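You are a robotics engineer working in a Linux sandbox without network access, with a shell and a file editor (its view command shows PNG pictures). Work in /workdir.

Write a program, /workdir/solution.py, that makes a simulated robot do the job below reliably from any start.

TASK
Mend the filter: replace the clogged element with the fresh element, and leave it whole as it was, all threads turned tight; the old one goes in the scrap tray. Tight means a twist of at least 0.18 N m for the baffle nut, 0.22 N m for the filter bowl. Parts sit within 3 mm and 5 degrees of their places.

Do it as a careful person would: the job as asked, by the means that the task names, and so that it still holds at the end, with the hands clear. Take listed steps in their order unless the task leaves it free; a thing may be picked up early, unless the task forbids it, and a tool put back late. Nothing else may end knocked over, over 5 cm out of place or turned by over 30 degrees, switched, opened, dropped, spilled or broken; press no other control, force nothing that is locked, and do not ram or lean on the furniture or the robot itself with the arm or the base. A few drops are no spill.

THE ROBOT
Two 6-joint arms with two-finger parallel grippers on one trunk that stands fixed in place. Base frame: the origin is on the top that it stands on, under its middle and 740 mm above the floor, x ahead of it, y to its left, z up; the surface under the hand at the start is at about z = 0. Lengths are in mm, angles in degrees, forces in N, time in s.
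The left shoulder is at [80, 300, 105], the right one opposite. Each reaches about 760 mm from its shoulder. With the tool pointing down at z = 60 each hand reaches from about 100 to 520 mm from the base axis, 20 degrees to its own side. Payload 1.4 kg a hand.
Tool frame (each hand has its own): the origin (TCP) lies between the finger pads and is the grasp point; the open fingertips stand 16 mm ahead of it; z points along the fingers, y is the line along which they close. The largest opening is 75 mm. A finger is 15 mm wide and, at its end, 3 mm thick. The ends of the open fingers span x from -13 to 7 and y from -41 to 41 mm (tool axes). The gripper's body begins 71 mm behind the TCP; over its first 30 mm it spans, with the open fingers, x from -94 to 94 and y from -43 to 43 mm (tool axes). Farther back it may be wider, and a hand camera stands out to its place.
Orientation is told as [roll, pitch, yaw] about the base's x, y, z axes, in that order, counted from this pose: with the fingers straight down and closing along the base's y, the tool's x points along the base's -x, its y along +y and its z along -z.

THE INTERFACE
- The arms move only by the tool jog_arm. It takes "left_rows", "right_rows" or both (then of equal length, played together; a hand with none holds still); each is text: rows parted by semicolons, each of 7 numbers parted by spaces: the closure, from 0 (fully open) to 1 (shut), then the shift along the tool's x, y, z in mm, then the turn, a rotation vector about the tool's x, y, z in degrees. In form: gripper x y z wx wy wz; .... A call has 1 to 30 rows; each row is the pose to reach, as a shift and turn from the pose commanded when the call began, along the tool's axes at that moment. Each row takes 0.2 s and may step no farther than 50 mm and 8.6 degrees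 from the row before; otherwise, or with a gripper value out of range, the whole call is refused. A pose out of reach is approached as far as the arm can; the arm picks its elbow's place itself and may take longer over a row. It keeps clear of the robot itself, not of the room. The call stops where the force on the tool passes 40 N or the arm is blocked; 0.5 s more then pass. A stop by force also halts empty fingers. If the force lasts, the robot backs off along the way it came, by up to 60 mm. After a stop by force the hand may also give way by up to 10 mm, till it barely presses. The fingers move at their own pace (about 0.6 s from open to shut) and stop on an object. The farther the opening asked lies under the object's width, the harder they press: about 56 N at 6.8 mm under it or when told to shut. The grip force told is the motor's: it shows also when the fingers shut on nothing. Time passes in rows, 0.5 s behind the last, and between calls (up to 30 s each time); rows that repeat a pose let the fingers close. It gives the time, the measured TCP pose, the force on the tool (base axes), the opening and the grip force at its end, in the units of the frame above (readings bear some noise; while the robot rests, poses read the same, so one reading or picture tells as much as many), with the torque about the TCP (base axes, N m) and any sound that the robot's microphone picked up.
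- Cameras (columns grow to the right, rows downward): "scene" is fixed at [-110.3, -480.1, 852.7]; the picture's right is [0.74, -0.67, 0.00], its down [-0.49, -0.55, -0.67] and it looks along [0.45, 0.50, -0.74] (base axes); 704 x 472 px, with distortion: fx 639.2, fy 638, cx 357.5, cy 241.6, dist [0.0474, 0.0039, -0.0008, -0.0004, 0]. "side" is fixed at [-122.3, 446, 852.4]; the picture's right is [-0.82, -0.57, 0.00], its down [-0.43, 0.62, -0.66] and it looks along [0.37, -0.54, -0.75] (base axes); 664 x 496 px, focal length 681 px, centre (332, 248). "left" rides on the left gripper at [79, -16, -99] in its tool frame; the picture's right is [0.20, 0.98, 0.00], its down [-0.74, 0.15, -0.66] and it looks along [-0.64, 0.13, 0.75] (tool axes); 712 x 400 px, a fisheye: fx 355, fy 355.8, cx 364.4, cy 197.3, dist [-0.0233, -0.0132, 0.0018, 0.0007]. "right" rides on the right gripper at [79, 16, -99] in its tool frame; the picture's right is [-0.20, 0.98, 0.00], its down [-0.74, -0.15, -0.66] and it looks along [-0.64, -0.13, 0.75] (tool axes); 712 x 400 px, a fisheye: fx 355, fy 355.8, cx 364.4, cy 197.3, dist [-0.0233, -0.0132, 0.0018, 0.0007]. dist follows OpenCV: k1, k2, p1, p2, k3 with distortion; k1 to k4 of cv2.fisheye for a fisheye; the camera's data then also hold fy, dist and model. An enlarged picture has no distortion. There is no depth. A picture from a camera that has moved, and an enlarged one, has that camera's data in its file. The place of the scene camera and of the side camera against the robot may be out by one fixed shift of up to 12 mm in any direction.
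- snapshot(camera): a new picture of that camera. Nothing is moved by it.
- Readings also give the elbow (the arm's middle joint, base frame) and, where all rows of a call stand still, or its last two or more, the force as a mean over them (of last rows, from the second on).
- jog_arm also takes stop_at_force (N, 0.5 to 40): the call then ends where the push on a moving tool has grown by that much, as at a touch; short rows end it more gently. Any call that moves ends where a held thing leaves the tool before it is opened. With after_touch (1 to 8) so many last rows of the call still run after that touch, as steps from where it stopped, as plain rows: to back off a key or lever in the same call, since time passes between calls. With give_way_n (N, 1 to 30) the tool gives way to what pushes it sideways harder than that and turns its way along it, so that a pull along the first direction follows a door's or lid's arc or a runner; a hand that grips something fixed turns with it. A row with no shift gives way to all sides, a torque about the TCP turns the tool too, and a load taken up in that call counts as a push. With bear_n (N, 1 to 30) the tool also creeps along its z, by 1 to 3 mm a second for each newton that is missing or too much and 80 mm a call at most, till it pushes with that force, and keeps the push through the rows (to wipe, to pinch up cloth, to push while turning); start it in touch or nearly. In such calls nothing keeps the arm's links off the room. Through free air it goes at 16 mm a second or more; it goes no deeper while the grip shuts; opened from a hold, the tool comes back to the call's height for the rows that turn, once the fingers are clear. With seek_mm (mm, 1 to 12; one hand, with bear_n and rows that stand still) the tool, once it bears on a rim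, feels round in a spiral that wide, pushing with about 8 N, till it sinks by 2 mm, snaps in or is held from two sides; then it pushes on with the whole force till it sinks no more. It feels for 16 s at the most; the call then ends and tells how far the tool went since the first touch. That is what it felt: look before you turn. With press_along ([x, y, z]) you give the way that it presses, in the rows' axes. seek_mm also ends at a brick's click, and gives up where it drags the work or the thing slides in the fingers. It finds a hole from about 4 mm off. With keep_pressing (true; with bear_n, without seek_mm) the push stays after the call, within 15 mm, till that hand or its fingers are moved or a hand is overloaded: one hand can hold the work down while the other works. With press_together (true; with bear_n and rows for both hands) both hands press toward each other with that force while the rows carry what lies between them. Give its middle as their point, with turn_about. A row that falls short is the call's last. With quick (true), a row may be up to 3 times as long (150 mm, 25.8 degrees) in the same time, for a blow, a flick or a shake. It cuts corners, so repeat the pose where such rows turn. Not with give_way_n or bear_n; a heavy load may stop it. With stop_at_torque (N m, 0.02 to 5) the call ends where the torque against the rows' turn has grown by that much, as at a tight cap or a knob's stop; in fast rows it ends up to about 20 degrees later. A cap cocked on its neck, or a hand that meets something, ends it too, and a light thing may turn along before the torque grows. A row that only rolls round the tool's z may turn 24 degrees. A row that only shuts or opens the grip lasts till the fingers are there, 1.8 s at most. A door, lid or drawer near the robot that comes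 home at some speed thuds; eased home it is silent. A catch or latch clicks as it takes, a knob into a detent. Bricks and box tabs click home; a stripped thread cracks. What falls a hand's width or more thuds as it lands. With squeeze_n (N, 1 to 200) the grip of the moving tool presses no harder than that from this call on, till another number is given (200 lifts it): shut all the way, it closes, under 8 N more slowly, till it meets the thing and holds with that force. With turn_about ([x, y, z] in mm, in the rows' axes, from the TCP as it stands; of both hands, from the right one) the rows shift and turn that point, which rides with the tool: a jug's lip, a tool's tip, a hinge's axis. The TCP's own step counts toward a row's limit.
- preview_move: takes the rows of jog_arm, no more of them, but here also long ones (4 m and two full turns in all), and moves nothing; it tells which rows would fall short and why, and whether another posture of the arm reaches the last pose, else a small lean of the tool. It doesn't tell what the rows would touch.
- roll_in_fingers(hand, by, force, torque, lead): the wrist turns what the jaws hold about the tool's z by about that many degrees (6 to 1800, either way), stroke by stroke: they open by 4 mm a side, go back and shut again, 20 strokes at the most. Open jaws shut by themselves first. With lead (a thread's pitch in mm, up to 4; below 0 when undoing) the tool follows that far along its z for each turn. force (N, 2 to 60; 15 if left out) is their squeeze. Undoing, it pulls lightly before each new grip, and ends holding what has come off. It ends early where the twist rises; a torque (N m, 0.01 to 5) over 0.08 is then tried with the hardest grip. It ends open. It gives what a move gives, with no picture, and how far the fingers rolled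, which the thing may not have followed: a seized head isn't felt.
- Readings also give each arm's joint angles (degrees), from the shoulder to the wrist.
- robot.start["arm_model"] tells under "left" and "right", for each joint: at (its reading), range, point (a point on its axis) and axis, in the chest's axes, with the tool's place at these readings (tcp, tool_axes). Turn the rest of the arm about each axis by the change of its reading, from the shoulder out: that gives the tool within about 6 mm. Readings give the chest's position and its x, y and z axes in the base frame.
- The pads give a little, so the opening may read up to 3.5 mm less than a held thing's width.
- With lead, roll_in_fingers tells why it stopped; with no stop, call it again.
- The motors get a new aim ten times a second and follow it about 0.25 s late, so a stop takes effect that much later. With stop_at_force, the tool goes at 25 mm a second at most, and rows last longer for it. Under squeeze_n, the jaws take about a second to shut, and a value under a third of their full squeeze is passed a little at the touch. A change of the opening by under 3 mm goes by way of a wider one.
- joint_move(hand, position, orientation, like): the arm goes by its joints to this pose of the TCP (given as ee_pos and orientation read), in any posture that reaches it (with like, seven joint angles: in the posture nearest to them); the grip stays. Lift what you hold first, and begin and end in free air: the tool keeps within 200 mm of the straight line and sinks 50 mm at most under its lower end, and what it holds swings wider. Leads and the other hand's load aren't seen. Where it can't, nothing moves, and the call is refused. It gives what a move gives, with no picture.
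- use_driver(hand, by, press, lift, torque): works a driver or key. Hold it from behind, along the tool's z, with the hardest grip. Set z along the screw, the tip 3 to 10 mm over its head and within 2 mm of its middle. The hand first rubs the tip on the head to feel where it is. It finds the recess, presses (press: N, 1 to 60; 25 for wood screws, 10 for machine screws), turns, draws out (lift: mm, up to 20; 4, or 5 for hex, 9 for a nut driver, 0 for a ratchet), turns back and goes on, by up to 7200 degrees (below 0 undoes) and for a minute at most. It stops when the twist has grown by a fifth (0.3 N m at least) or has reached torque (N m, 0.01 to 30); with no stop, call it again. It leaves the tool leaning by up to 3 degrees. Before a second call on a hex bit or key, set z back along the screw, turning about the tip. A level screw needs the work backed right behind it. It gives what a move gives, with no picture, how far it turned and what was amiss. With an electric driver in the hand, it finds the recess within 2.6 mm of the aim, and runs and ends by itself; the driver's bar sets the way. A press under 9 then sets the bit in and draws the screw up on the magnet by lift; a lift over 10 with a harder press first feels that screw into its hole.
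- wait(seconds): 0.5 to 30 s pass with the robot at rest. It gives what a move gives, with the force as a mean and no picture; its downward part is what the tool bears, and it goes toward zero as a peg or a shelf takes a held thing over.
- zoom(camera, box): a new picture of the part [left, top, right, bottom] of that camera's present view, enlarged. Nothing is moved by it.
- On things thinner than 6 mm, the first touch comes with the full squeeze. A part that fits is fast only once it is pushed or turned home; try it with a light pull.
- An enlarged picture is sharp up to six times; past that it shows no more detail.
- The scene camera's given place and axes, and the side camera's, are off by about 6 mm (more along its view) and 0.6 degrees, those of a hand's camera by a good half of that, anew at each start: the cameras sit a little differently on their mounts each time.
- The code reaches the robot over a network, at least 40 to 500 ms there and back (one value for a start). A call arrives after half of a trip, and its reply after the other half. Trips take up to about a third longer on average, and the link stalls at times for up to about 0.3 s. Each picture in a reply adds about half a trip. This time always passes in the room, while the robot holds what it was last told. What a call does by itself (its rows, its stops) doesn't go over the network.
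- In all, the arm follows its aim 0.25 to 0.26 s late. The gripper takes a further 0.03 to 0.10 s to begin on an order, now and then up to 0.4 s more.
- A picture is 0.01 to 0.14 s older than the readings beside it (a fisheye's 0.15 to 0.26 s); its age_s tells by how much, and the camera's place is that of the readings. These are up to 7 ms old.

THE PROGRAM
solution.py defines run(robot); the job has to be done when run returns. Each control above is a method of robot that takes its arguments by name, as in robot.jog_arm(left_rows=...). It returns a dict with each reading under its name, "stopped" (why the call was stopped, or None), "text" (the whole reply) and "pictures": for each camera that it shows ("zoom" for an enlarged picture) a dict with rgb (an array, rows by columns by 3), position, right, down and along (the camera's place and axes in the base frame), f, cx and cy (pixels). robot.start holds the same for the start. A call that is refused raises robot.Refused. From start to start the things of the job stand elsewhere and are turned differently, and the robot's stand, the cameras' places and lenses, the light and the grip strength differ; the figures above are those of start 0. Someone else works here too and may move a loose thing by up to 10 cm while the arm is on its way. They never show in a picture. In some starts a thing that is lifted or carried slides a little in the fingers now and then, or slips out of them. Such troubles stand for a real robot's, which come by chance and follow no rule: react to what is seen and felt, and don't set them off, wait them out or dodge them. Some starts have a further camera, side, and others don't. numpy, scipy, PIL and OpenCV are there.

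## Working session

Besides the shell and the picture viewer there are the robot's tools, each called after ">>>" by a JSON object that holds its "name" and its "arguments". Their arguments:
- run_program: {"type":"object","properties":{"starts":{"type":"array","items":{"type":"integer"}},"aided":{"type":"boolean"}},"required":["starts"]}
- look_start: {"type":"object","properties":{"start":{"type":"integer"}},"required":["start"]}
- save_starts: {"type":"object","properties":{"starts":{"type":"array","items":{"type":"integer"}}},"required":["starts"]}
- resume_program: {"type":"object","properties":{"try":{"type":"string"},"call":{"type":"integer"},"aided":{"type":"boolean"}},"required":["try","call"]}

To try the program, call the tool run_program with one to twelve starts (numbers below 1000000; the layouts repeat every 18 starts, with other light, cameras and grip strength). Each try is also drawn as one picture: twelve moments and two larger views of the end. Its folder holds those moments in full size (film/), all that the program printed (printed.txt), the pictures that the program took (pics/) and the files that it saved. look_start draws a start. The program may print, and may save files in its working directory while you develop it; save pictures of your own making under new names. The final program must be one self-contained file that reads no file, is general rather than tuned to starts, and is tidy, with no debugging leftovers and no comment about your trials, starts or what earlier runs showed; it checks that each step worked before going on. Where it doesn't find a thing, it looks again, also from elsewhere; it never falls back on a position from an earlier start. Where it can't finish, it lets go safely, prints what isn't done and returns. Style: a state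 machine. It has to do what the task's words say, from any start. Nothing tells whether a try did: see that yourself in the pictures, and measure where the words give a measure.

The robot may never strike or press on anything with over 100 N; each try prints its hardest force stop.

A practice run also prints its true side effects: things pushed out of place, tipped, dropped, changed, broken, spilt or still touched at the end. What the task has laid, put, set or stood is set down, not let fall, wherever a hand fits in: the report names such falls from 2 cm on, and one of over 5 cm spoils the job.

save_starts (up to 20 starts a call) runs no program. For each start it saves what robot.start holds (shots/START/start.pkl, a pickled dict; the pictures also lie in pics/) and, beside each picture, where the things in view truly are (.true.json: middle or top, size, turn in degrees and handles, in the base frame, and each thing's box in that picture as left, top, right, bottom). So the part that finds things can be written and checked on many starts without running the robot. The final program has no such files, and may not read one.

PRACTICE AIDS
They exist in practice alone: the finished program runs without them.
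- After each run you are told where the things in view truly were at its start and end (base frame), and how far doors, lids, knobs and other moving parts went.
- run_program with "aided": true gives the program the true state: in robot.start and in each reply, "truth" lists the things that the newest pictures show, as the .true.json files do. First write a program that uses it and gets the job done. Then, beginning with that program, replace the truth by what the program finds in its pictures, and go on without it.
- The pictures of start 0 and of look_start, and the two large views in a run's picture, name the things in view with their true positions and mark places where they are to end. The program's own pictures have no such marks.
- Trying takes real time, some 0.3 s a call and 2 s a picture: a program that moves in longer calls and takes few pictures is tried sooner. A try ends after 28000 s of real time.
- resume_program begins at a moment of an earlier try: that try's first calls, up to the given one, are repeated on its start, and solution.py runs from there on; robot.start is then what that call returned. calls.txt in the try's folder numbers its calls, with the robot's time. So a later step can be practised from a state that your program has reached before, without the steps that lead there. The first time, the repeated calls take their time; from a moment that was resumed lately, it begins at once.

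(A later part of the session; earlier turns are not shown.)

```bash
cd /workdir/dev; ls -la . src; cat build.sh; cat src/01_geometry.py src/02_vision.py
```

```text
.:
total 6300
drwxr-xr-x 3 agent agent    4096 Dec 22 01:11 .
drwxr-xr-x 7 agent agent    4096 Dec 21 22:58 ..
-rwxr-xr-x 1 agent agent     266 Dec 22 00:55 build.sh
-rw-r--r-- 1 agent agent   43722 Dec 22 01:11 core.py
-rw-r--r-- 1 agent agent   43722 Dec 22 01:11 core_dbg.py
-rw-r--r-- 1 agent agent    1272 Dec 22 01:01 dbg.py
-rw-r--r-- 1 agent agent     979 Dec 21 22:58 e1.py
-rw-r--r-- 1 agent agent    1205 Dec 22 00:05 e10.py
-rw-r--r-- 1 agent agent    2039 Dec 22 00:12 e11.py
-rw-r--r-- 1 agent agent    1244 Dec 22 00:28 e12.py
-rw-r--r-- 1 agent agent     822 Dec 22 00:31 e13.py
-rw-r--r-- 1 agent agent    1425 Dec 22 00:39 e14.py
-rw-r--r-- 1 agent agent     436 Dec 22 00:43 e15.py
-rw-r--r-- 1 agent agent     226 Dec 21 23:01 e2.py
-rw-r--r-- 1 agent agent     652 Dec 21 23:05 e3.py
-rw-r--r-- 1 agent agent     535 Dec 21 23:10 e4.py
-rw-r--r-- 1 agent agent     604 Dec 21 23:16 e5.py
-rw-r--r-- 1 agent agent     994 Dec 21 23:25 e6.py
-rw-r--r-- 1 agent agent     687 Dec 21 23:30 e7.py
-rw-r--r-- 1 agent agent     487 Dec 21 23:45 e8.py
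-rw-r--r-- 1 agent agent    1948 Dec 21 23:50 e9.py
-rw-r--r-- 1 agent agent    3249 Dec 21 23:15 fing.py
-rw-r--r-- 1 agent agent    6482 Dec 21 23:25 fit.py
-rw-r--r-- 1 agent agent  164910 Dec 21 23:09 fits5.pkl
-rw-r--r-- 1 agent agent 5982886 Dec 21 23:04 geo_views.pkl
-rw-r--r-- 1 agent agent    1170 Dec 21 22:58 kin.py
-rwxr-xr-x 1 agent agent     280 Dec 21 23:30 lg.sh
-rw-r--r-- 1 agent agent    2674 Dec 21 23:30 lib0.py
-rw-r--r-- 1 agent agent    3766 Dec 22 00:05 lib1.py
-rwxr-xr-x 1 agent agent     228 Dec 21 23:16 mk.sh
-rw-r--r-- 1 agent agent    1166 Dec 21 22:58 mont.py
-rw-r--r-- 1 agent agent     879 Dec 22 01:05 off.py
-rw-r--r-- 1 agent agent    1273 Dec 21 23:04 ov.py
-rw-r--r-- 1 agent agent    1490 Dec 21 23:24 shape.py
drwxr-xr-x 2 agent agent    4096 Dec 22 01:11 src
-rw-r--r-- 1 agent agent     527 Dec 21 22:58 t1.py
-rw-r--r-- 1 agent agent     336 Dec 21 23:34 t10.py
-rw-r--r-- 1 agent agent    1595 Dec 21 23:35 t11.py
-rw-r--r-- 1 agent agent     410 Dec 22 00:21 t12.py
-rw-r--r-- 1 agent agent     894 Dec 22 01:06 t13.py
-rw-r--r-- 1 agent agent    1173 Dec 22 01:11 t14.py
-rw-r--r-- 1 agent agent     663 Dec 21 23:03 t2.py
-rw-r--r-- 1 agent agent    1582 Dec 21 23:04 t3.py
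-rw-r--r-- 1 agent agent     944 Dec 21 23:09 t4.py
-rw-r--r-- 1 agent agent    1718 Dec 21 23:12 t5.py
-rw-r--r-- 1 agent agent     602 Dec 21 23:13 t6.py
-rw-r--r-- 1 agent agent    1246 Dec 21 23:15 t7.py
-rw-r--r-- 1 agent agent     277 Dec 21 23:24 t8.py
-rw-r--r-- 1 agent agent     614 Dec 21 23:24 t9.py
-rw-r--r-- 1 agent agent     695 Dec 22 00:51 tru.py
-rw-r--r-- 1 agent agent    1689 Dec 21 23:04 vis.py
-rw-r--r-- 1 agent agent     820 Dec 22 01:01 x1.py

src:
total 56
drwxr-xr-x 2 agent agent  4096 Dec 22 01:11 .
drwxr-xr-x 3 agent agent  4096 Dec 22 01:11 ..
-rw-r--r-- 1 agent agent  3818 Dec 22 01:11 01_geometry.py
-rw-r--r-- 1 agent agent 11169 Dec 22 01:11 02_vision.py
-rw-r--r-- 1 agent agent  6960 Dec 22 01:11 03_things.py
-rw-r--r-- 1 agent agent 12064 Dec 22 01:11 04_arm.py
-rw-r--r-- 1 agent agent  9711 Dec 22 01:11 05_scene.py
#!/bin/bash
# build.sh [tail files...]: core + optional development tails -> solution.py
cd /workdir/dev
cat src/*.py "$@" > ../solution.py; cp ../solution.py core_dbg.py; cat src/*.py > core.py
python3 -c "import ast;ast.parse(open('/workdir/solution.py').read())"
"""Replace the clogged element of an air filter with the fresh one.

Bowl and baffle nut are unscrewed and set aside, the clogged element goes in the scrap tray,
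the fresh one onto the stem, and nut and bowl are screwed back on to a measured torque.
The joint readings are too coarse for this, so each hand learns its own errors from pictures
of the filter. Lengths are in mm, angles in degrees, and poses are 4 x 4 matrices.
"""
from collections import namedtuple
from dataclasses import dataclass
from itertools import product

import cv2
import numpy as np
from scipy.ndimage import map_coordinates, maximum_filter
from scipy.spatial.transform import Rotation

X, Y, Z = np.eye(3)
FINGERS_DOWN = np.diag([-1.0, 1.0, -1.0])
FULL_OPENING = 75.0
FINGERTIP = 16.0


class Setback(Exception):
    """A step did not work; it may work when tried again."""


# ---------------------------------------------------------------- geometry

def unit(v):
    return v / np.maximum(np.linalg.norm(v, axis=-1, keepdims=True), 1e-9)


def heading(degrees):
    """Level unit vectors that point the given ways."""
    a = np.radians(degrees)
    return np.stack([np.cos(a), np.sin(a), np.zeros_like(a)], -1)


def bearing(v):
    return np.degrees(np.arctan2(v[..., 1], v[..., 0]))


def rotation(turn):
    """Rotation matrices from rotation vectors."""
    turn = np.asarray(turn, float)
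    return Rotation.from_rotvec(np.radians(turn).reshape(-1, 3)).as_matrix().reshape(turn.shape + (3,))


def turn_of(matrix):
    """Rotation vectors of rotation matrices or poses."""
    turn = Rotation.from_matrix(matrix[..., :3, :3].reshape(-1, 3, 3)).as_rotvec()
    return np.degrees(turn).reshape(matrix.shape[:-2] + (3,))


def pose(position=(0, 0, 0), axes=np.eye(3)):
    position = np.asarray(position, float)
    out = np.zeros(np.broadcast_shapes(position.shape[:-1], axes.shape[:-2]) + (4, 4))
    out[..., :3, :3], out[..., :3, 3], out[..., 3, 3] = axes, position, 1
    return out


def upright(position, yaw=0.0):
    return pose(position, rotation(np.multiply.outer(yaw, Z)))


def raised(frame, height):
    return pose(np.multiply.outer(height, Z)) @ frame


def apply(frame, points):
    """Points given in a frame (or in each of many), told in the frame's parent."""
    return np.asarray(points, float) @ frame[..., :3, :3].swapaxes(-1, -2) + frame[..., None, :3, 3]


def displacement(change, pivot):
    """The rigid motion that shifts a pivot by change[:3] and turns about it by change[3:]."""
    change = np.asarray(change, float)
    return pose(pivot + change[..., :3], rotation(change[..., 3:])) @ pose(-np.asarray(pivot, float))


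def difference(to, start):
    """Shift and turn, in the parent's axes, from one pose to another."""
    return np.concatenate([to[..., :3, 3] - start[..., :3, 3], turn_of(to @ np.linalg.inv(start))], -1)


def slant(frame):
    """The angle between a frame's z axis and the vertical."""
    return np.degrees(np.arccos(np.clip(frame[2, 2], -1, 1)))


def grid(*axes):
    return np.array(list(product(*axes)), float)


def span(reach, step):
    return np.arange(-round(reach / step), round(reach / step) + 1) * step


def cylinder(radius, low, high):
    """The signed distance function of an upright cylinder."""
    def distance(p):
        return outside(np.hypot(p[..., 0], p[..., 1]) - radius, np.maximum(low - p[..., 2], p[..., 2] - high))
    return distance


def block(half_x, half_y, low, high):
    """The signed distance function of an upright block."""
    def distance(p):
        return outside(outside(np.abs(p[..., 0]) - half_x, np.abs(p[..., 1]) - half_y),
                       np.maximum(low - p[..., 2], p[..., 2] - high))
    return distance


def outside(a, b):
    return np.hypot(np.maximum(a, 0), np.maximum(b, 0)) + np.minimum(np.maximum(a, b), 0)


# ---------------------------------------------------------------- pictures

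DARK, BRIGHT, PALE, BLUE, BRASS, RED = range(6)
TABLE_COLOUR = np.array([180.0, 160.0, 126.0])
AREA_STEP = 3.0
WORK_AREA = np.stack(np.meshgrid(np.arange(-20, 560, AREA_STEP), span(480, AREA_STEP), 0.0), -1)[:, :, 0]

Fit = namedtuple("Fit", "frame change spread quality count")


def camera_frame(picture):
    axes = np.array([picture["right"], picture["down"], picture["along"]], float).T
    return pose(picture["position"], Rotation.from_matrix(axes).as_matrix())


def colour_gain(picture):
    """The gains that give the table, the commonest warm surface in view, its usual colour."""
    pixels = cv2.blur(picture["rgb"], (5, 5))[::4, ::4].reshape(-1, 3).astype(float)
    pixels = pixels[(pixels.min(1) > 45) & (pixels.max(1) < 250)]
    tint = np.log(pixels[:, [0, 2]] / pixels[:, [1]]) - np.log(TABLE_COLOUR[[0, 2]] / TABLE_COLOUR[1])
    centre = np.zeros(2)
    for width in (0.12, 0.08, 0.05, 0.05):
        weight = np.exp(-0.5 * ((tint - centre) ** 2).sum(1) / width ** 2) + 1e-12
        centre = weight @ tint / weight.sum()
    return TABLE_COLOUR / (weight @ pixels / weight.sum())


class View:
    """A picture with the place and lens of its camera, split into one layer for each kind of surface."""

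    def __init__(self, picture, frame, gain):
        self.frame, self.eye = frame, frame[:3, 3]
        self.size = np.array(picture["rgb"].shape[1::-1])
        self.focal = np.array([picture["f"], picture.get("fy", picture["f"])], float)
        self.centre = np.array([picture["cx"], picture["cy"]], float)
        self.fisheye = picture.get("model") == "fisheye"
        self.distortion = np.array(picture.get("dist", np.zeros(5)), float)
        rgb = cv2.GaussianBlur((picture["rgb"] * gain).astype(np.float32), (0, 0), 0.8)
        red, green, blue = rgb.transpose(2, 0, 1)
        level = rgb.mean(2)
        light = np.sqrt(level / 255)
        warmth = (red - blue) / (level + 25)
        self.stains = {"white": np.clip((0.33 - warmth) / 0.15, 0, 1) * np.clip((light - 0.45) / 0.1, 0, 1),
                       "black": np.clip((0.6 - light) / 0.12, 0, 1),
                       "brown": np.clip((0.68 - light) / 0.12, 0, 1) * np.clip((warmth - 0.15) / 0.15, 0, 1),
                       "blue": np.clip((-warmth - 0.1) / 0.2, 0, 1),
                       "red": np.clip(((red - green) / (level + 25) - 0.35) / 0.2, 0, 1)}
        self.layers = np.stack([-light, np.sqrt(blue / 255), -np.clip(warmth, 0.05, 0.4),
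                                0.6 * np.clip(-warmth, 0.1, 0.7),
                                np.clip(red - blue, 10, 60) / 150,
                                0.4 * np.clip((red - green) / (level + 25), 0.25, 0.9)])

    def project(self, points):
        local = (points - self.eye) @ self.frame[:3, :3]
        k = self.distortion
        if self.fisheye:
            off_axis = np.maximum(np.hypot(local[..., 0], local[..., 1]), 1e-9)
            angle = np.arctan2(off_axis, local[..., 2])
            bent = np.where(angle < 1.3, angle * np.polyval([*k[::-1], 1], angle ** 2), angle)
            flat = local[..., :2] * (bent / off_axis)[..., None]
        else:
            flat = local[..., :2] / np.maximum(local[..., 2:], 1e-3)
            squared = np.minimum((flat ** 2).sum(-1, keepdims=True), 1.0)
            flat = flat * (1 + squared * (k[0] + squared * k[1]))
        return flat * self.focal + self.centre

    def on_level(self, pixels, height):
        """Where the rays through pixels meet a level plane."""
        lens = np.array([[self.focal[0], 0, self.centre[0]], [0, self.focal[1], self.centre[1]], [0, 0, 1]])
        undistort = cv2.fisheye.undistortPoints if self.fisheye else cv2.undistortPoints
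        flat = undistort(np.asarray(pixels, float).reshape(-1, 1, 2), lens, self.distortion)[:, 0]
        rays = np.c_[flat, np.ones(len(flat))] @ self.frame[:3, :3].T
        return self.eye + rays * (height - self.eye[2]) / np.minimum(rays[:, 2:], -1e-3)

    def shows(self, pixels):
        inside = ((pixels > 3) & (pixels < self.size - 4)).all(-1)
        return inside & (np.linalg.norm(pixels - self.centre, axis=-1) < 335) if self.fisheye else inside

    def pixels_per_mm(self, point):
        return self.focal[0] / np.linalg.norm(point - self.eye)

    def blobs(self, colour, height, radius):
        """Places on the table over which a patch of a colour and size seems to lie, the clearest first."""
        spots = WORK_AREA + height * Z
        pixels = self.project(spots).astype(np.float32)
        plan = cv2.remap(self.stains[colour], pixels, None, cv2.INTER_LINEAR) * self.shows(pixels)
        blur = 0.7 * radius / AREA_STEP
        clearness = cv2.GaussianBlur(plan, (0, 0), blur) - cv2.GaussianBlur(plan, (0, 0), 2 * blur)
        peaks = (clearness == maximum_filter(clearness, int(2 * blur) + 1)) & (clearness > 0.08)
        return WORK_AREA[peaks][np.argsort(-clearness[peaks])]


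# An edge sample is a row of ten numbers: its point, its direction, the way out of the surface
# that it bounds, and the layer in which that surface is brighter than what lies outside it.

def edge_samples(points, along, outward, layer):
    shape = np.shape(points)
    return np.c_[points, np.broadcast_to(along, shape), np.broadcast_to(outward, shape), np.full(shape[0], layer)]


def line(start, end, outward, layer, step=3.0):
    start, end = np.array(start, float), np.array(end, float)
    count = max(2, int(np.linalg.norm(end - start) / step))
    return edge_samples(start + np.outer(np.arange(count) + 0.5, end - start) / count, unit(end - start), outward, layer)


def circle(radius, height, layer, facing=0.0):
    count = max(12, int(2.5 * radius))
    outward = heading(np.arange(count) * 360 / count)
    return edge_samples(radius * outward + height * Z, np.cross(Z, outward), outward + facing * Z, layer)


def flanks(radius, low, high, layer, eye):
    """The two straight sides of a cylinder as seen from a point."""
    aside = np.degrees(np.arccos(min(radius / max(np.hypot(*eye[:2]), 1e-6), 1)))
    return np.concatenate([line(radius * out + low * Z, radius * out + high * Z, out, layer, 2.5)
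                           for out in heading(bearing(eye) + np.array([aside, -aside]))])


def end_rim(radius, height, facing, layer, eye):
    """The half of a cylinder's end that belongs to its outline as seen from a point."""
    rim = circle(radius, height, layer, facing)
    near = ((eye - rim[:, :3])[:, :2] * rim[:, :2]).sum(1) > 0
    return rim[near != ((eye[2] - height) * facing > 0)]


def moved_edges(frame, edges):
    axes = frame[:3, :3].T
    return np.c_[apply(frame, edges[:, :3]), edges[:, 3:6] @ axes, edges[:, 6:9] @ axes, edges[:, 9]]


def unhidden(edges, eye, distance):
    """The edge samples that no solid, given by its signed distance function, hides from the eye."""
    steps = np.r_[3:40:2.0, 40:200:4.0]
    rays = edges[:, None, :3] + unit(eye - edges[:, :3])[:, None] * steps[:, None]
    return edges[(distance(rays) > -0.7).all(1)]


def edges_in_picture(view, edges, motion=np.eye(4)):
    """The pixels of edge samples, and the outward normals there, after each of some motions."""
    pixels, along, outward = (view.project(apply(motion, edges[:, :3] + 0.2 * way))
                              for way in (0, edges[:, 3:6], edges[:, 6:9]))
    normals = unit(along - pixels)[..., ::-1] * [1, -1]
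    return pixels, normals * np.sign((normals * (outward - pixels)).sum(-1, keepdims=True))


def contrasts(view, edges, motions, step):
    """The mean contrast that edge samples meet after each of some motions, which lie a step apart."""
    blur = max(1.0, 0.6 * step * view.pixels_per_mm(edges[:, :3].mean(0)))
    used, layer = np.unique(edges[:, 9].astype(int), return_inverse=True)
    layers = np.stack([cv2.GaussianBlur(view.layers[i], (0, 0), blur) for i in used])
    pixels, normals = edges_in_picture(view, edges, motions)
    sides = [np.clip(np.rint(pixels + way * 1.3 * blur * normals), 0, view.size - 1).astype(int) for way in (-1, 1)]
    inner, outer = (layers[layer, side[..., 1], side[..., 0]] for side in sides)
    return (np.clip(inner - outer, -0.1, 0.1) * view.shows(pixels)).mean(1)


def nearest_steps(view, layer, pixels, normals, reach):
    """How far along each normal the picture steps down, and by how much."""
    offsets = np.arange(-np.ceil(reach) - 1.5, np.ceil(reach) + 1.6, 0.5)
    profile = 0
    for aside in (-1, 0, 1):
        spots = (pixels + aside * normals[:, ::-1] * [-1, 1])[:, None] + normals[:, None] * offsets[:, None]
        where = [np.broadcast_to(layer[:, None], spots.shape[:2]), spots[..., 1], spots[..., 0]]
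        profile = profile + map_coordinates(view.layers, where, order=1, mode="nearest") / 3
    drop, offsets = profile[:, :-4] - profile[:, 4:], offsets[2:-2]
    peak = np.clip((drop * np.exp(-0.5 * (offsets / (1.2 * reach)) ** 2)).argmax(1), 1, len(offsets) - 2)
    before, at, after = (drop[np.arange(len(drop)), peak + i] for i in (-1, 0, 1))
    between = np.clip(0.5 * (before - after) / np.minimum(before - 2 * at + after, -1e-6), -1, 1)
    return offsets[peak] + 0.5 * between, at


def fit_edges(view, edges_at, frame, spread, pivot, guess=np.zeros(6)):
    """Displace a thing until its edges lie on those of the picture.

    edges_at(frame) gives the edges to be seen of the thing in a pose; spread is the covariance
    that its displacement about the pivot is thought to have. The result's quality is the share
    of the edge samples that were met.
    """
    change, belief = np.array(guess, float), np.linalg.inv(spread)
    nudges = np.r_[np.zeros((1, 6)), 0.01 * np.eye(6)]
    for reach_mm in (4.0, 2.5, 1.6, 1.0, 0.8, 0.8)[0 if np.any(guess) else 1:]:
        motion = displacement(change, pivot)
        edges = edges_at(motion @ frame)
        edges = edges[view.shows(view.project(edges[:, :3]))]
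        if len(edges) < 10:
            return Fit(frame, change, spread, 0.0, 0)
        scale = view.pixels_per_mm(edges[:, :3].mean(0))
        reach = max(2.0, reach_mm * scale)
        pixels, normals = edges_in_picture(view, edges)
        offsets, strength = nearest_steps(view, edges[:, 9].astype(int), pixels, normals, reach)
        targets = pixels + normals * offsets[:, None]
        points = apply(np.linalg.inv(motion), edges[:, :3])
        noise = max(0.7, reach / 3.5)
        for _ in range(4):
            misses = ((view.project(apply(displacement(change + nudges, pivot), points)) - targets) * normals).sum(-1)
            slopes = (misses[1:] - misses[0]).T / 0.01
            weights = np.clip(strength / 0.05, 0, 1) / (1 + (misses[0] / noise) ** 2) ** 2 / noise ** 2
            information = slopes.T @ (slopes * weights[:, None]) + belief
            change = change - np.linalg.solve(information, slopes.T @ (weights * misses[0]) + belief @ change)
    met = (np.abs(misses[0]) < max(1.0, 0.55 * scale)) & (strength > 0.02)
    return Fit(displacement(change, pivot) @ frame, change, np.linalg.inv(information), met.mean(), int(met.sum()))


def spread_of(*deviations):
    return np.diag(np.square(deviations))
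```

```bash
cd /workdir/dev; cat src/03_things.py src/04_arm.py
```

```text
# ---------------------------------------------------------------- things
# Each thing is described in a frame at the middle of its foot, z up.

Blob = namedtuple("Blob", "colour height radius")
Thread = namedtuple("Thread", "pitch length torque")


@dataclass(eq=False)
class Thing:
    """Something on the table: its solids, how it looks, and its pose if that is known."""
    name: str
    solids: list
    edges: object = None     # gives the edge samples that an eye at some point would see
    blob: Blob = None        # the patch of colour by which it is first spotted
    yaws: tuple = (0.0,)     # the turns in which it looks different
    frame: np.ndarray = None

    def own_distance(self, points):
        return np.minimum.reduce([solid(points) for solid in self.solids])

    def distance(self, points):
        return self.own_distance((points - self.frame[:3, 3]) @ self.frame[:3, :3])


@dataclass(eq=False)
class Part(Thing):
    """A round part of the filter that the hands take up."""
    radius: float = 0.0
    height: float = 0.0
    grip: float = 0.0        # the TCP's height over its foot when it is gripped
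    width: float = 0.0       # the opening read when it is gripped
    squeeze: float = 0.0
    seat: float = 0.0        # its foot's height when it is home on the filter
    clear: float = 0.0       # its foot's height when it is lifted clear of the filter
    thread: Thread = None
    mounted: bool = False

    @property
    def opening(self):
        return min(self.width + 26, FULL_OPENING)

    def skin(self):
        """Points all over it."""
        rim = self.radius * heading(np.arange(0, 360, 30.0))
        return np.concatenate([rim + level * Z for level in np.linspace(0, self.height, 4)] + [[0 * Z]])


def filter_edges(eye):
    """The base plate, its four bolt heads and the two brass ports."""
    edges = []
    for out, along, half, length in ((X, Y, 43.0, 67), (-X, Y, 43.0, 67), (Y, X, 68.1, 42), (-Y, X, 68.1, 42)):
        ahead, up = unit(np.array([eye @ out - half, eye[2] - 5]))
        if not 0.03 < ahead < 0.5:  # seen at a grazing angle, the edge melts into its shadow
            middle = out * (half + 1.5 * up) + Z * ((1.5 if ahead > 0.03 else 8.5) - 1.5 * ahead)
            edges.append(line(middle - length * along, middle + length * along, out, DARK, 3.9))
    corners = 5.5 * heading(np.arange(7) * 60.0)
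    for bolt in grid([-33, 33], [-58, 58], [14.5]):
        edges += [line(bolt + a, bolt + b, a + b, BRIGHT) for a, b in zip(corners, corners[1:])]
    along_y = pose(28.3 * Z, rotation(-90 * X))
    for low in (-51, 39):
        edges.append(moved_edges(along_y, flanks(5.8, low, low + 12, BRASS, apply(np.linalg.inv(along_y), [eye])[0])))
    return np.concatenate(edges)


def ring_edges(eye):
    """The blue ring at the foot of the bowl."""
    return np.concatenate([end_rim(28.9, 0.3, -1, BLUE, eye), flanks(29.0, 1, 17, BLUE, eye)])


def bowl_edges(eye):
    inner = circle(25.3, 18, BLUE) * [1, 1, 1, 1, 1, 1, -1, -1, 1, 1]
    return np.concatenate([ring_edges(eye), inner, flanks(3, 91, 96, BRASS, eye), end_rim(2.8, 97, 1, BRASS, eye),
                           flanks(6, 84, 88, BRASS, eye)])


def nut_edges(eye):
    edges = np.concatenate([end_rim(17, 0.5, -1, DARK, eye), end_rim(17, 3.5, 1, DARK, eye),
                            flanks(12.3, 5, 17, DARK, eye), end_rim(12.3, 18, 1, DARK, eye)])
    # Black does not show against black: keep only what stands against the background.
    behind = edges[:, None, :3] + unit(edges[:, :3] - eye)[:, None] * np.arange(2, 40.0)[:, None]
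    return edges[(cylinder(17, 0, 4)(behind) > -0.5).all(1)]


def element_edges(eye, wall, cap):
    """The outline of a filter element, and the hole in the end that faces the eye."""
    edges = [flanks(14.6, 3, 37, wall, eye)]
    for height, facing in ((0, -1), (40, 1)):
        if (eye[2] - height) * facing > 0.3 * np.hypot(*eye[:2]):
            rim = circle(15, height, cap, facing) if cap == BRIGHT else end_rim(15, height, facing, cap, eye)
            edges += [rim, circle(8, height, DARK), circle(8, height, DARK)]
        else:
            edges.append(end_rim(15, height, facing, wall, eye))
    return np.concatenate(edges)


def tray_edges(eye):
    edges = []
    for out, along, half, length in ((X, Y, 55, 58), (-X, Y, 55, 58), (Y, X, 70, 43), (-Y, X, 70, 43)):
        middle = out * half + Z * (2 if eye @ out > half else 24)
        edges.append(line(middle - length * along, middle + length * along, out, RED, 5.0))
    return np.concatenate(edges)


BOARD_FOOT, BOARD_TOP = np.array([-96.0, 0, 0]), np.array([48.0, 0, 263])


def board_distance(points):
    """The leaflet's board leans back over its base; the space under it counts as solid."""
    facing = unit(np.cross(BOARD_TOP - BOARD_FOOT, Y))
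    return np.maximum((points - BOARD_FOOT) @ facing, block(97, 210, -50, 265)(points))


def leaflet_edges(eye=None):
    """The board's outline: paler than the table and, higher up, brighter than the room."""
    up, middle = BOARD_TOP - BOARD_FOOT, (BOARD_FOOT + BOARD_TOP) / 2
    edges = [line(BOARD_FOOT - 210 * Y, BOARD_FOOT + 210 * Y, -X, PALE, 18),
             line(BOARD_TOP - 210 * Y, BOARD_TOP + 210 * Y, up, BRIGHT, 25)]
    for side in (-210 * Y, 210 * Y):
        edges += [line(BOARD_FOOT + side, middle + side, side, PALE, 30), line(middle + side, BOARD_TOP + side, side, BRIGHT, 30)]
    edges = np.concatenate(edges)
    edges[:, 6:9] = unit(edges[:, 6:9])
    return edges


def make_filter():
    solids = [block(45, 70, 0, 10), block(36, 30, 0, 24), block(28, 28, 0, 44), block(6, 53, 22, 34),
              block(10, 36, 18, 38), cylinder(29.5, 44, 50), cylinder(24, 50, 60), cylinder(3, 50, 100)]
    return Thing("filter", solids, filter_edges, Blob("blue", 62, 28), tuple(np.arange(-90, 90, 6.0)))


def make_tray():
    solids = [block(55, 70, 0, 4), lambda p: np.maximum(block(55, 70, 0, 25)(p), -block(49, 64, -50, 99)(p))]
    return Thing("scrap tray", solids, tray_edges, Blob("red", 12, 50), tuple(np.arange(-90, 90, 6.0)))


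def make_bowl():
    return Part("filter bowl", [cylinder(29, 0, 18), cylinder(28, 0, 80), cylinder(6, 0, 97)], bowl_edges,
                Blob("blue", 12, 28), radius=29, height=97, grip=39, width=55, squeeze=30, seat=50, clear=116,
                thread=Thread(pitch=2.0, length=6.0, torque=0.5), mounted=True)


def make_nut():
    return Part("baffle nut", [cylinder(17, 0, 4), cylinder(12.3, 0, 18)], nut_edges, Blob("black", 8, 16),
                radius=17, height=18, grip=22.5, width=24.4, squeeze=25, seat=90, clear=108,
                thread=Thread(pitch=1.0, length=6.0, torque=0.4), mounted=True)


def make_element(name, colour, wall, cap, mounted):
    return Part(name, [cylinder(14.6, 0, 40)], lambda eye: element_edges(eye, wall, cap), Blob(colour, 22, 16),
                radius=15, height=40, grip=32, width=29, squeeze=18, seat=50, clear=108, mounted=mounted)


# ---------------------------------------------------------------- arms

class Chain:
    """The kinematics of one arm as its joint readings tell them."""

    def __init__(self, model, chest):
        self.moving = [i for i, axis in enumerate(model["axis"]) if any(axis)]
        self.home = np.array(model["at"], float)[self.moving]
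        self.limits = np.array(model["range"], float)[self.moving]
        self.points = apply(chest, model["point"])[self.moving]
        self.axes = unit(np.array(model["axis"], float)[self.moving]) @ chest[:3, :3].T
        self.tool = chest @ pose(model["tcp"], Rotation.from_matrix(np.array(model["tool_axes"]).T).as_matrix())
        self.base = self.points[0] * [1, 1, 0]

    def forward(self, angles):
        """For rows of joint angles: the tool poses, the joints' places and the tool's Jacobians."""
        link = np.eye(4)
        points, axes = [], []
        for point, axis, angle in zip(self.points, self.axes, (angles - self.home).T):
            link = link @ pose(point, rotation(np.outer(angle, axis))) @ pose(-point)
            points.append(link[:, :3, :3] @ point + link[:, :3, 3])
            axes.append(link[:, :3, :3] @ axis)
        tools, points, axes = link @ self.tool, np.stack(points, 1), np.stack(axes, 1)
        shifts = np.radians(np.cross(axes, tools[:, None, :3, 3] - points))
        return tools, points, np.concatenate([shifts, axes], 2).swapaxes(1, 2)

    def inverse(self, tools):
        """Joint angles for tool poses, and which of the poses they do reach."""
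        angles = np.tile(self.home, (len(tools), 1))
        swing = bearing(tools[:, :3, 3] - self.base)
        angles[:, 0] = swing * np.sign(self.axes[0, 2])
        angles[:, -1] = ((bearing(-tools[:, :3, 0]) - swing + 180) % 360 - 180) * np.sign(self.axes[-1, 2])
        for _ in range(14):
            now, _, jacobian = self.forward(angles)
            error = difference(tools, now)
            if np.abs(error).max() < 0.01:
                break
            transposed = jacobian.swapaxes(1, 2)
            step = np.linalg.solve(transposed @ jacobian + 1e-3 * np.eye(6), transposed @ error[..., None])[..., 0]
            angles += step / np.maximum(1, np.abs(step).max(1, keepdims=True) / 25)
        return angles, np.abs(error).max(1) < 0.5


ERROR_SPREAD = spread_of(*[2.5] * 6, 15, 15, 6, *[0.7] * 3, *[0.2] * 3)
PLAY = slice(9, 15)


def finger_thickness(z):
    return 3 + 0.29 * (14 - z)


def finger_back(z):
    return -5 - 0.85 * (FINGERTIP - z)


def finger_distance(points, opening):
    """Roughly the signed distance of points, in tool axes, from the two wedge-shaped fingers."""
    x, y, z = points[..., 0], np.abs(points[..., 1]) - opening / 2, points[..., 2]
    return np.maximum.reduce([x - 7, z - FINGERTIP, 0.76 * (finger_back(z) - x), -y, y - finger_thickness(z)])


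def finger_edges(opening):
    edges = []
    for side in (1, -1):
        def at(x, out, z):
            return [x, side * (opening / 2 + out), z]
        edges += [line(at(-7.6, 0.1, 13), at(-35.7, 1.2, -20), Z - X, DARK, 1.5),
                  line(at(7, 3.1, 13), at(7, 7.2, -10), side * Y, DARK, 1.0),
                  line(at(7, 9.4, -16), at(7, 17.7, -36), side * Y, DARK, 1.5),
                  line(at(6.5, 0.5, 16), at(6.5, 1.7, 16), Z, DARK, 0.3),
                  line(at(5, 0, 15.4), at(-3, 0, 15.4), Z, DARK, 1.0)]
    return np.concatenate(edges)


def hand_points(opening):
    """Points, in tool axes, all over the fingers, the gripper's body and its camera."""
    points = [(x, side * (opening / 2 + out), z)
              for z in (16, 6, -6, -20, -36, -54, -71) for side in (1, -1) for out in (0, finger_thickness(z))
              for x in np.linspace(7, finger_back(z), 2 + int((16 - z) / 25))]
    return np.r_[points, grid(np.linspace(-94, 6, 6), span(43, 21.5), [-71]),
                 grid([30, 52, 74, 96], span(43, 21.5), [-76]), grid([-96, 102], span(43, 43), [-100, -130])]


class Hand:
    """One arm with its gripper and camera, moved in true poses.

    Its errors are an offset for each joint, a shift of its base, and some play that changes as
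    it moves. They are kept in a Kalman filter, which is fed with pictures of the air filter.
    """

    def __init__(self, robot, side):
        start = robot.start
        self.robot, self.side = robot, side
        self.chain = Chain(start["arm_model"][side], pose(start["chest position"], np.array(start["chest axes"]).T))
        self.errors, self.spread = np.zeros(15), ERROR_SPREAD.copy()
        self.angles = self.chain.home
        self.closure = 0.0
        self.load = None   # the part in the fingers
        self.hold = None   # the tool's pose in that part's frame
        self.read(start)
        self.mount = np.linalg.inv(self.reading) @ camera_frame(start["pictures"][side])
        self.gain = colour_gain(start["pictures"][side])
        self.lens = View(start["pictures"][side], np.eye(4), self.gain)

    def read(self, reply):
        axes = Rotation.from_euler("xyz", reply[self.side + "_orientation"], degrees=True).as_matrix()
        self.reading = pose(reply[self.side + "_ee_pos"], axes @ FINGERS_DOWN)
        self.opening = reply[self.side + "_gripper_width"]
        self.twist = reply[self.side + "_moment"][2]
        angles = self.chain.inverse(self.reading[None])[0][0]
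        kept = np.exp(-np.linalg.norm(angles - self.angles) / 40)
        self.errors[PLAY] *= kept
        self.spread[PLAY] *= kept
        self.spread[:, PLAY] *= kept
        self.spread[PLAY, PLAY] += (1 - kept ** 2) * ERROR_SPREAD[PLAY, PLAY]
        self.angles = angles
        self.locate()

    def locate(self):
        tools, joints, jacobians = self.chain.forward(self.angles[None] + self.errors[:6])
        self.tool = pose(tools[0, :3, 3] + self.errors[6:9] + self.errors[9:12],
                         rotation(self.errors[12:]) @ tools[0, :3, :3])
        self.joints = joints[0] + self.errors[6:9]
        self.sensitivity = np.c_[jacobians[0], np.eye(6)[:, :3], np.eye(6)]
        if self.load:
            self.load.frame = self.tool @ np.linalg.inv(self.hold)

    def tool_spread(self):
        return self.sensitivity @ self.spread @ self.sensitivity.T

    def learn(self, fit):
        """Take in a fit in which a fixed thing seemed displaced about the TCP: in truth the tool is."""
        before = self.tool_spread()
        gain = self.spread @ self.sensitivity.T @ np.linalg.inv(before)
        seen = np.linalg.inv(displacement(fit.change, self.tool[:3, 3])) @ self.tool
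        self.spread -= gain @ (before - fit.spread) @ gain.T
        for _ in range(2):
            self.errors += gain @ difference(seen, self.tool)
            self.locate()

    def find_fingers(self, views):
        """Tell from the fingers' outline in some views where the camera really sits on the hand."""
        edges, fits = finger_edges(self.opening), []
        for view in views:
            tool = view.frame @ np.linalg.inv(self.mount)
            shifts = grid(span(11, 0.7), span(11, 0.7), [0]) @ view.frame[:3, :3].T
            shift = shifts[contrasts(view, moved_edges(tool, edges), pose(shifts), 0.7).argmax()]
            fit = fit_edges(view, lambda frame: moved_edges(frame, edges), tool, spread_of(4, 4, 4, 0.35, 0.35, 0.35),
                            view.eye, np.r_[shift, 0, 0, 0])
            if fit.quality > 0.45:
                fits.append(difference(np.linalg.inv(fit.frame) @ view.frame, self.mount))
        if fits:
            self.mount = displacement(np.median(fits, 0), self.mount[:3, 3]) @ self.mount
        return bool(fits)

    def finger_distance(self, points):
        return finger_distance((points - self.tool[:3, 3]) @ self.tool[:3, :3], self.opening)

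    def solve(self, tools):
        """The joint readings at which the tool truly has these poses, and which of them it can reach."""
        plain = pose(tools[:, :3, 3] - self.errors[6:9] - self.errors[9:12],
                     rotation(-self.errors[12:]) @ tools[:, :3, :3])
        angles, reached = self.chain.inverse(plain)
        angles = angles - self.errors[:6]
        margin = np.minimum(angles - self.chain.limits[:, 0], self.chain.limits[:, 1] - angles)
        return angles, reached & (margin > [5, 5, 20, 2.5, 5, 5]).all(1)

    def within_reach(self, tool):
        """The same pose, leaning away from the shoulder as little as the wrist's range allows, or None."""
        axis = np.cross(unit((tool[:3, 3] - self.chain.base) * [1, 1, 0]), Z)
        leaning = pose(tool[:3, 3], rotation(np.outer(np.arange(0, 40, 2.5), axis)) @ tool[:3, :3])
        reached = self.solve(leaning)[1]
        if reached[0]:
            return tool
        return leaning[min(reached.argmax() + 1, len(leaning) - 1)] if reached.any() else None

    def follow(self, tools, hold=1, **options):
        """Move through true poses, one in each row; gives why the arm stopped, or None."""
        readings = self.chain.forward(self.solve(tools)[0])[0]
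        for first in range(0, len(readings), 21):
            steps = np.linalg.inv(self.reading) @ readings[first:first + 21]
            rows = np.c_[steps[:, :3, 3], turn_of(steps)]
            stopped = self.jog(np.r_[rows, np.tile(rows[-1], (hold, 1))], **options)
            if stopped:
                return stopped
        return None

    def jog(self, rows, **options):
        text = "; ".join(" ".join(f"{value:.3f}" for value in (self.closure, *row)) for row in rows)
        reply = self.robot.jog_arm(**{self.side + "_rows": text}, **options)
        self.read(reply)
        return reply["stopped"]

    def go(self, goal, step=20.0, **options):
        """Move straight to a true pose."""
        return self.follow(between(self.tool, goal, step), **options)

    def settle(self, goal, tolerance=0.8):
        """Make up for the joints' friction, which leaves the tool short of its goal."""
        for _ in range(3):
            miss = difference(goal, self.tool)
            if np.linalg.norm(miss[:3]) < tolerance and np.linalg.norm(miss[3:5]) < tolerance:
                return
            self.go(goal)

    def open(self, width):
        self.closure = 1 - min(width / FULL_OPENING, 1)
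        self.jog(np.zeros((1, 6)))

    def close(self, squeeze):
        self.closure = 1.0
        self.jog(np.zeros((1, 6)), squeeze_n=squeeze)

    def snapshot(self):
        picture = self.robot.snapshot(camera=self.side)["pictures"][self.side]
        return View(picture, self.tool @ self.mount, self.gain)

    def zoom(self, points):
        """An enlarged view of some points, or the whole view where they are spread too widely."""
        pixels = self.lens.project(apply(np.linalg.inv(self.tool @ self.mount), points))
        low, high = np.maximum(pixels.min(0) - 8, 0), np.minimum(pixels.max(0) + 8, self.lens.size)
        if (high - low).min() < 20 or (high - low).max() > 400:
            return self.snapshot()
        picture = self.robot.zoom(camera=self.side, box=[int(v) for v in (*low, *high)])["pictures"]["zoom"]
        return View(picture, self.tool @ self.mount, self.gain)


def between(start, goal, step):
    """Poses along the straight way between two, near enough to each other for one row each."""
    yaws = bearing(-np.array([start, goal])[:, :3, 0])
    leans = turn_of(rotation(np.outer(-yaws, Z)) @ np.array([start, goal])[:, :3, :3] @ FINGERS_DOWN)
    turn = np.hypot(yaws[1] - yaws[0], np.linalg.norm(leans[1] - leans[0]))
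    count = int(np.ceil(max(np.linalg.norm(goal[:3, 3] - start[:3, 3]) / step, turn / 7, 1e-3)))
    share = (np.arange(count)[:, None] + 1) / count
    axes = rotation((yaws[0] + share * (yaws[1] - yaws[0])) * Z) @ rotation(leans[0] + share * (leans[1] - leans[0]))
    return pose(start[:3, 3] + share * (goal[:3, 3] - start[:3, 3]), axes @ FINGERS_DOWN)


def tool_pose(position, yaw, tilt=0.0):
    """The tool with its camera looking toward yaw and its fingers leaning that way by tilt."""
    return upright(position, yaw) @ pose(axes=rotation(-tilt * Y) @ FINGERS_DOWN)
```

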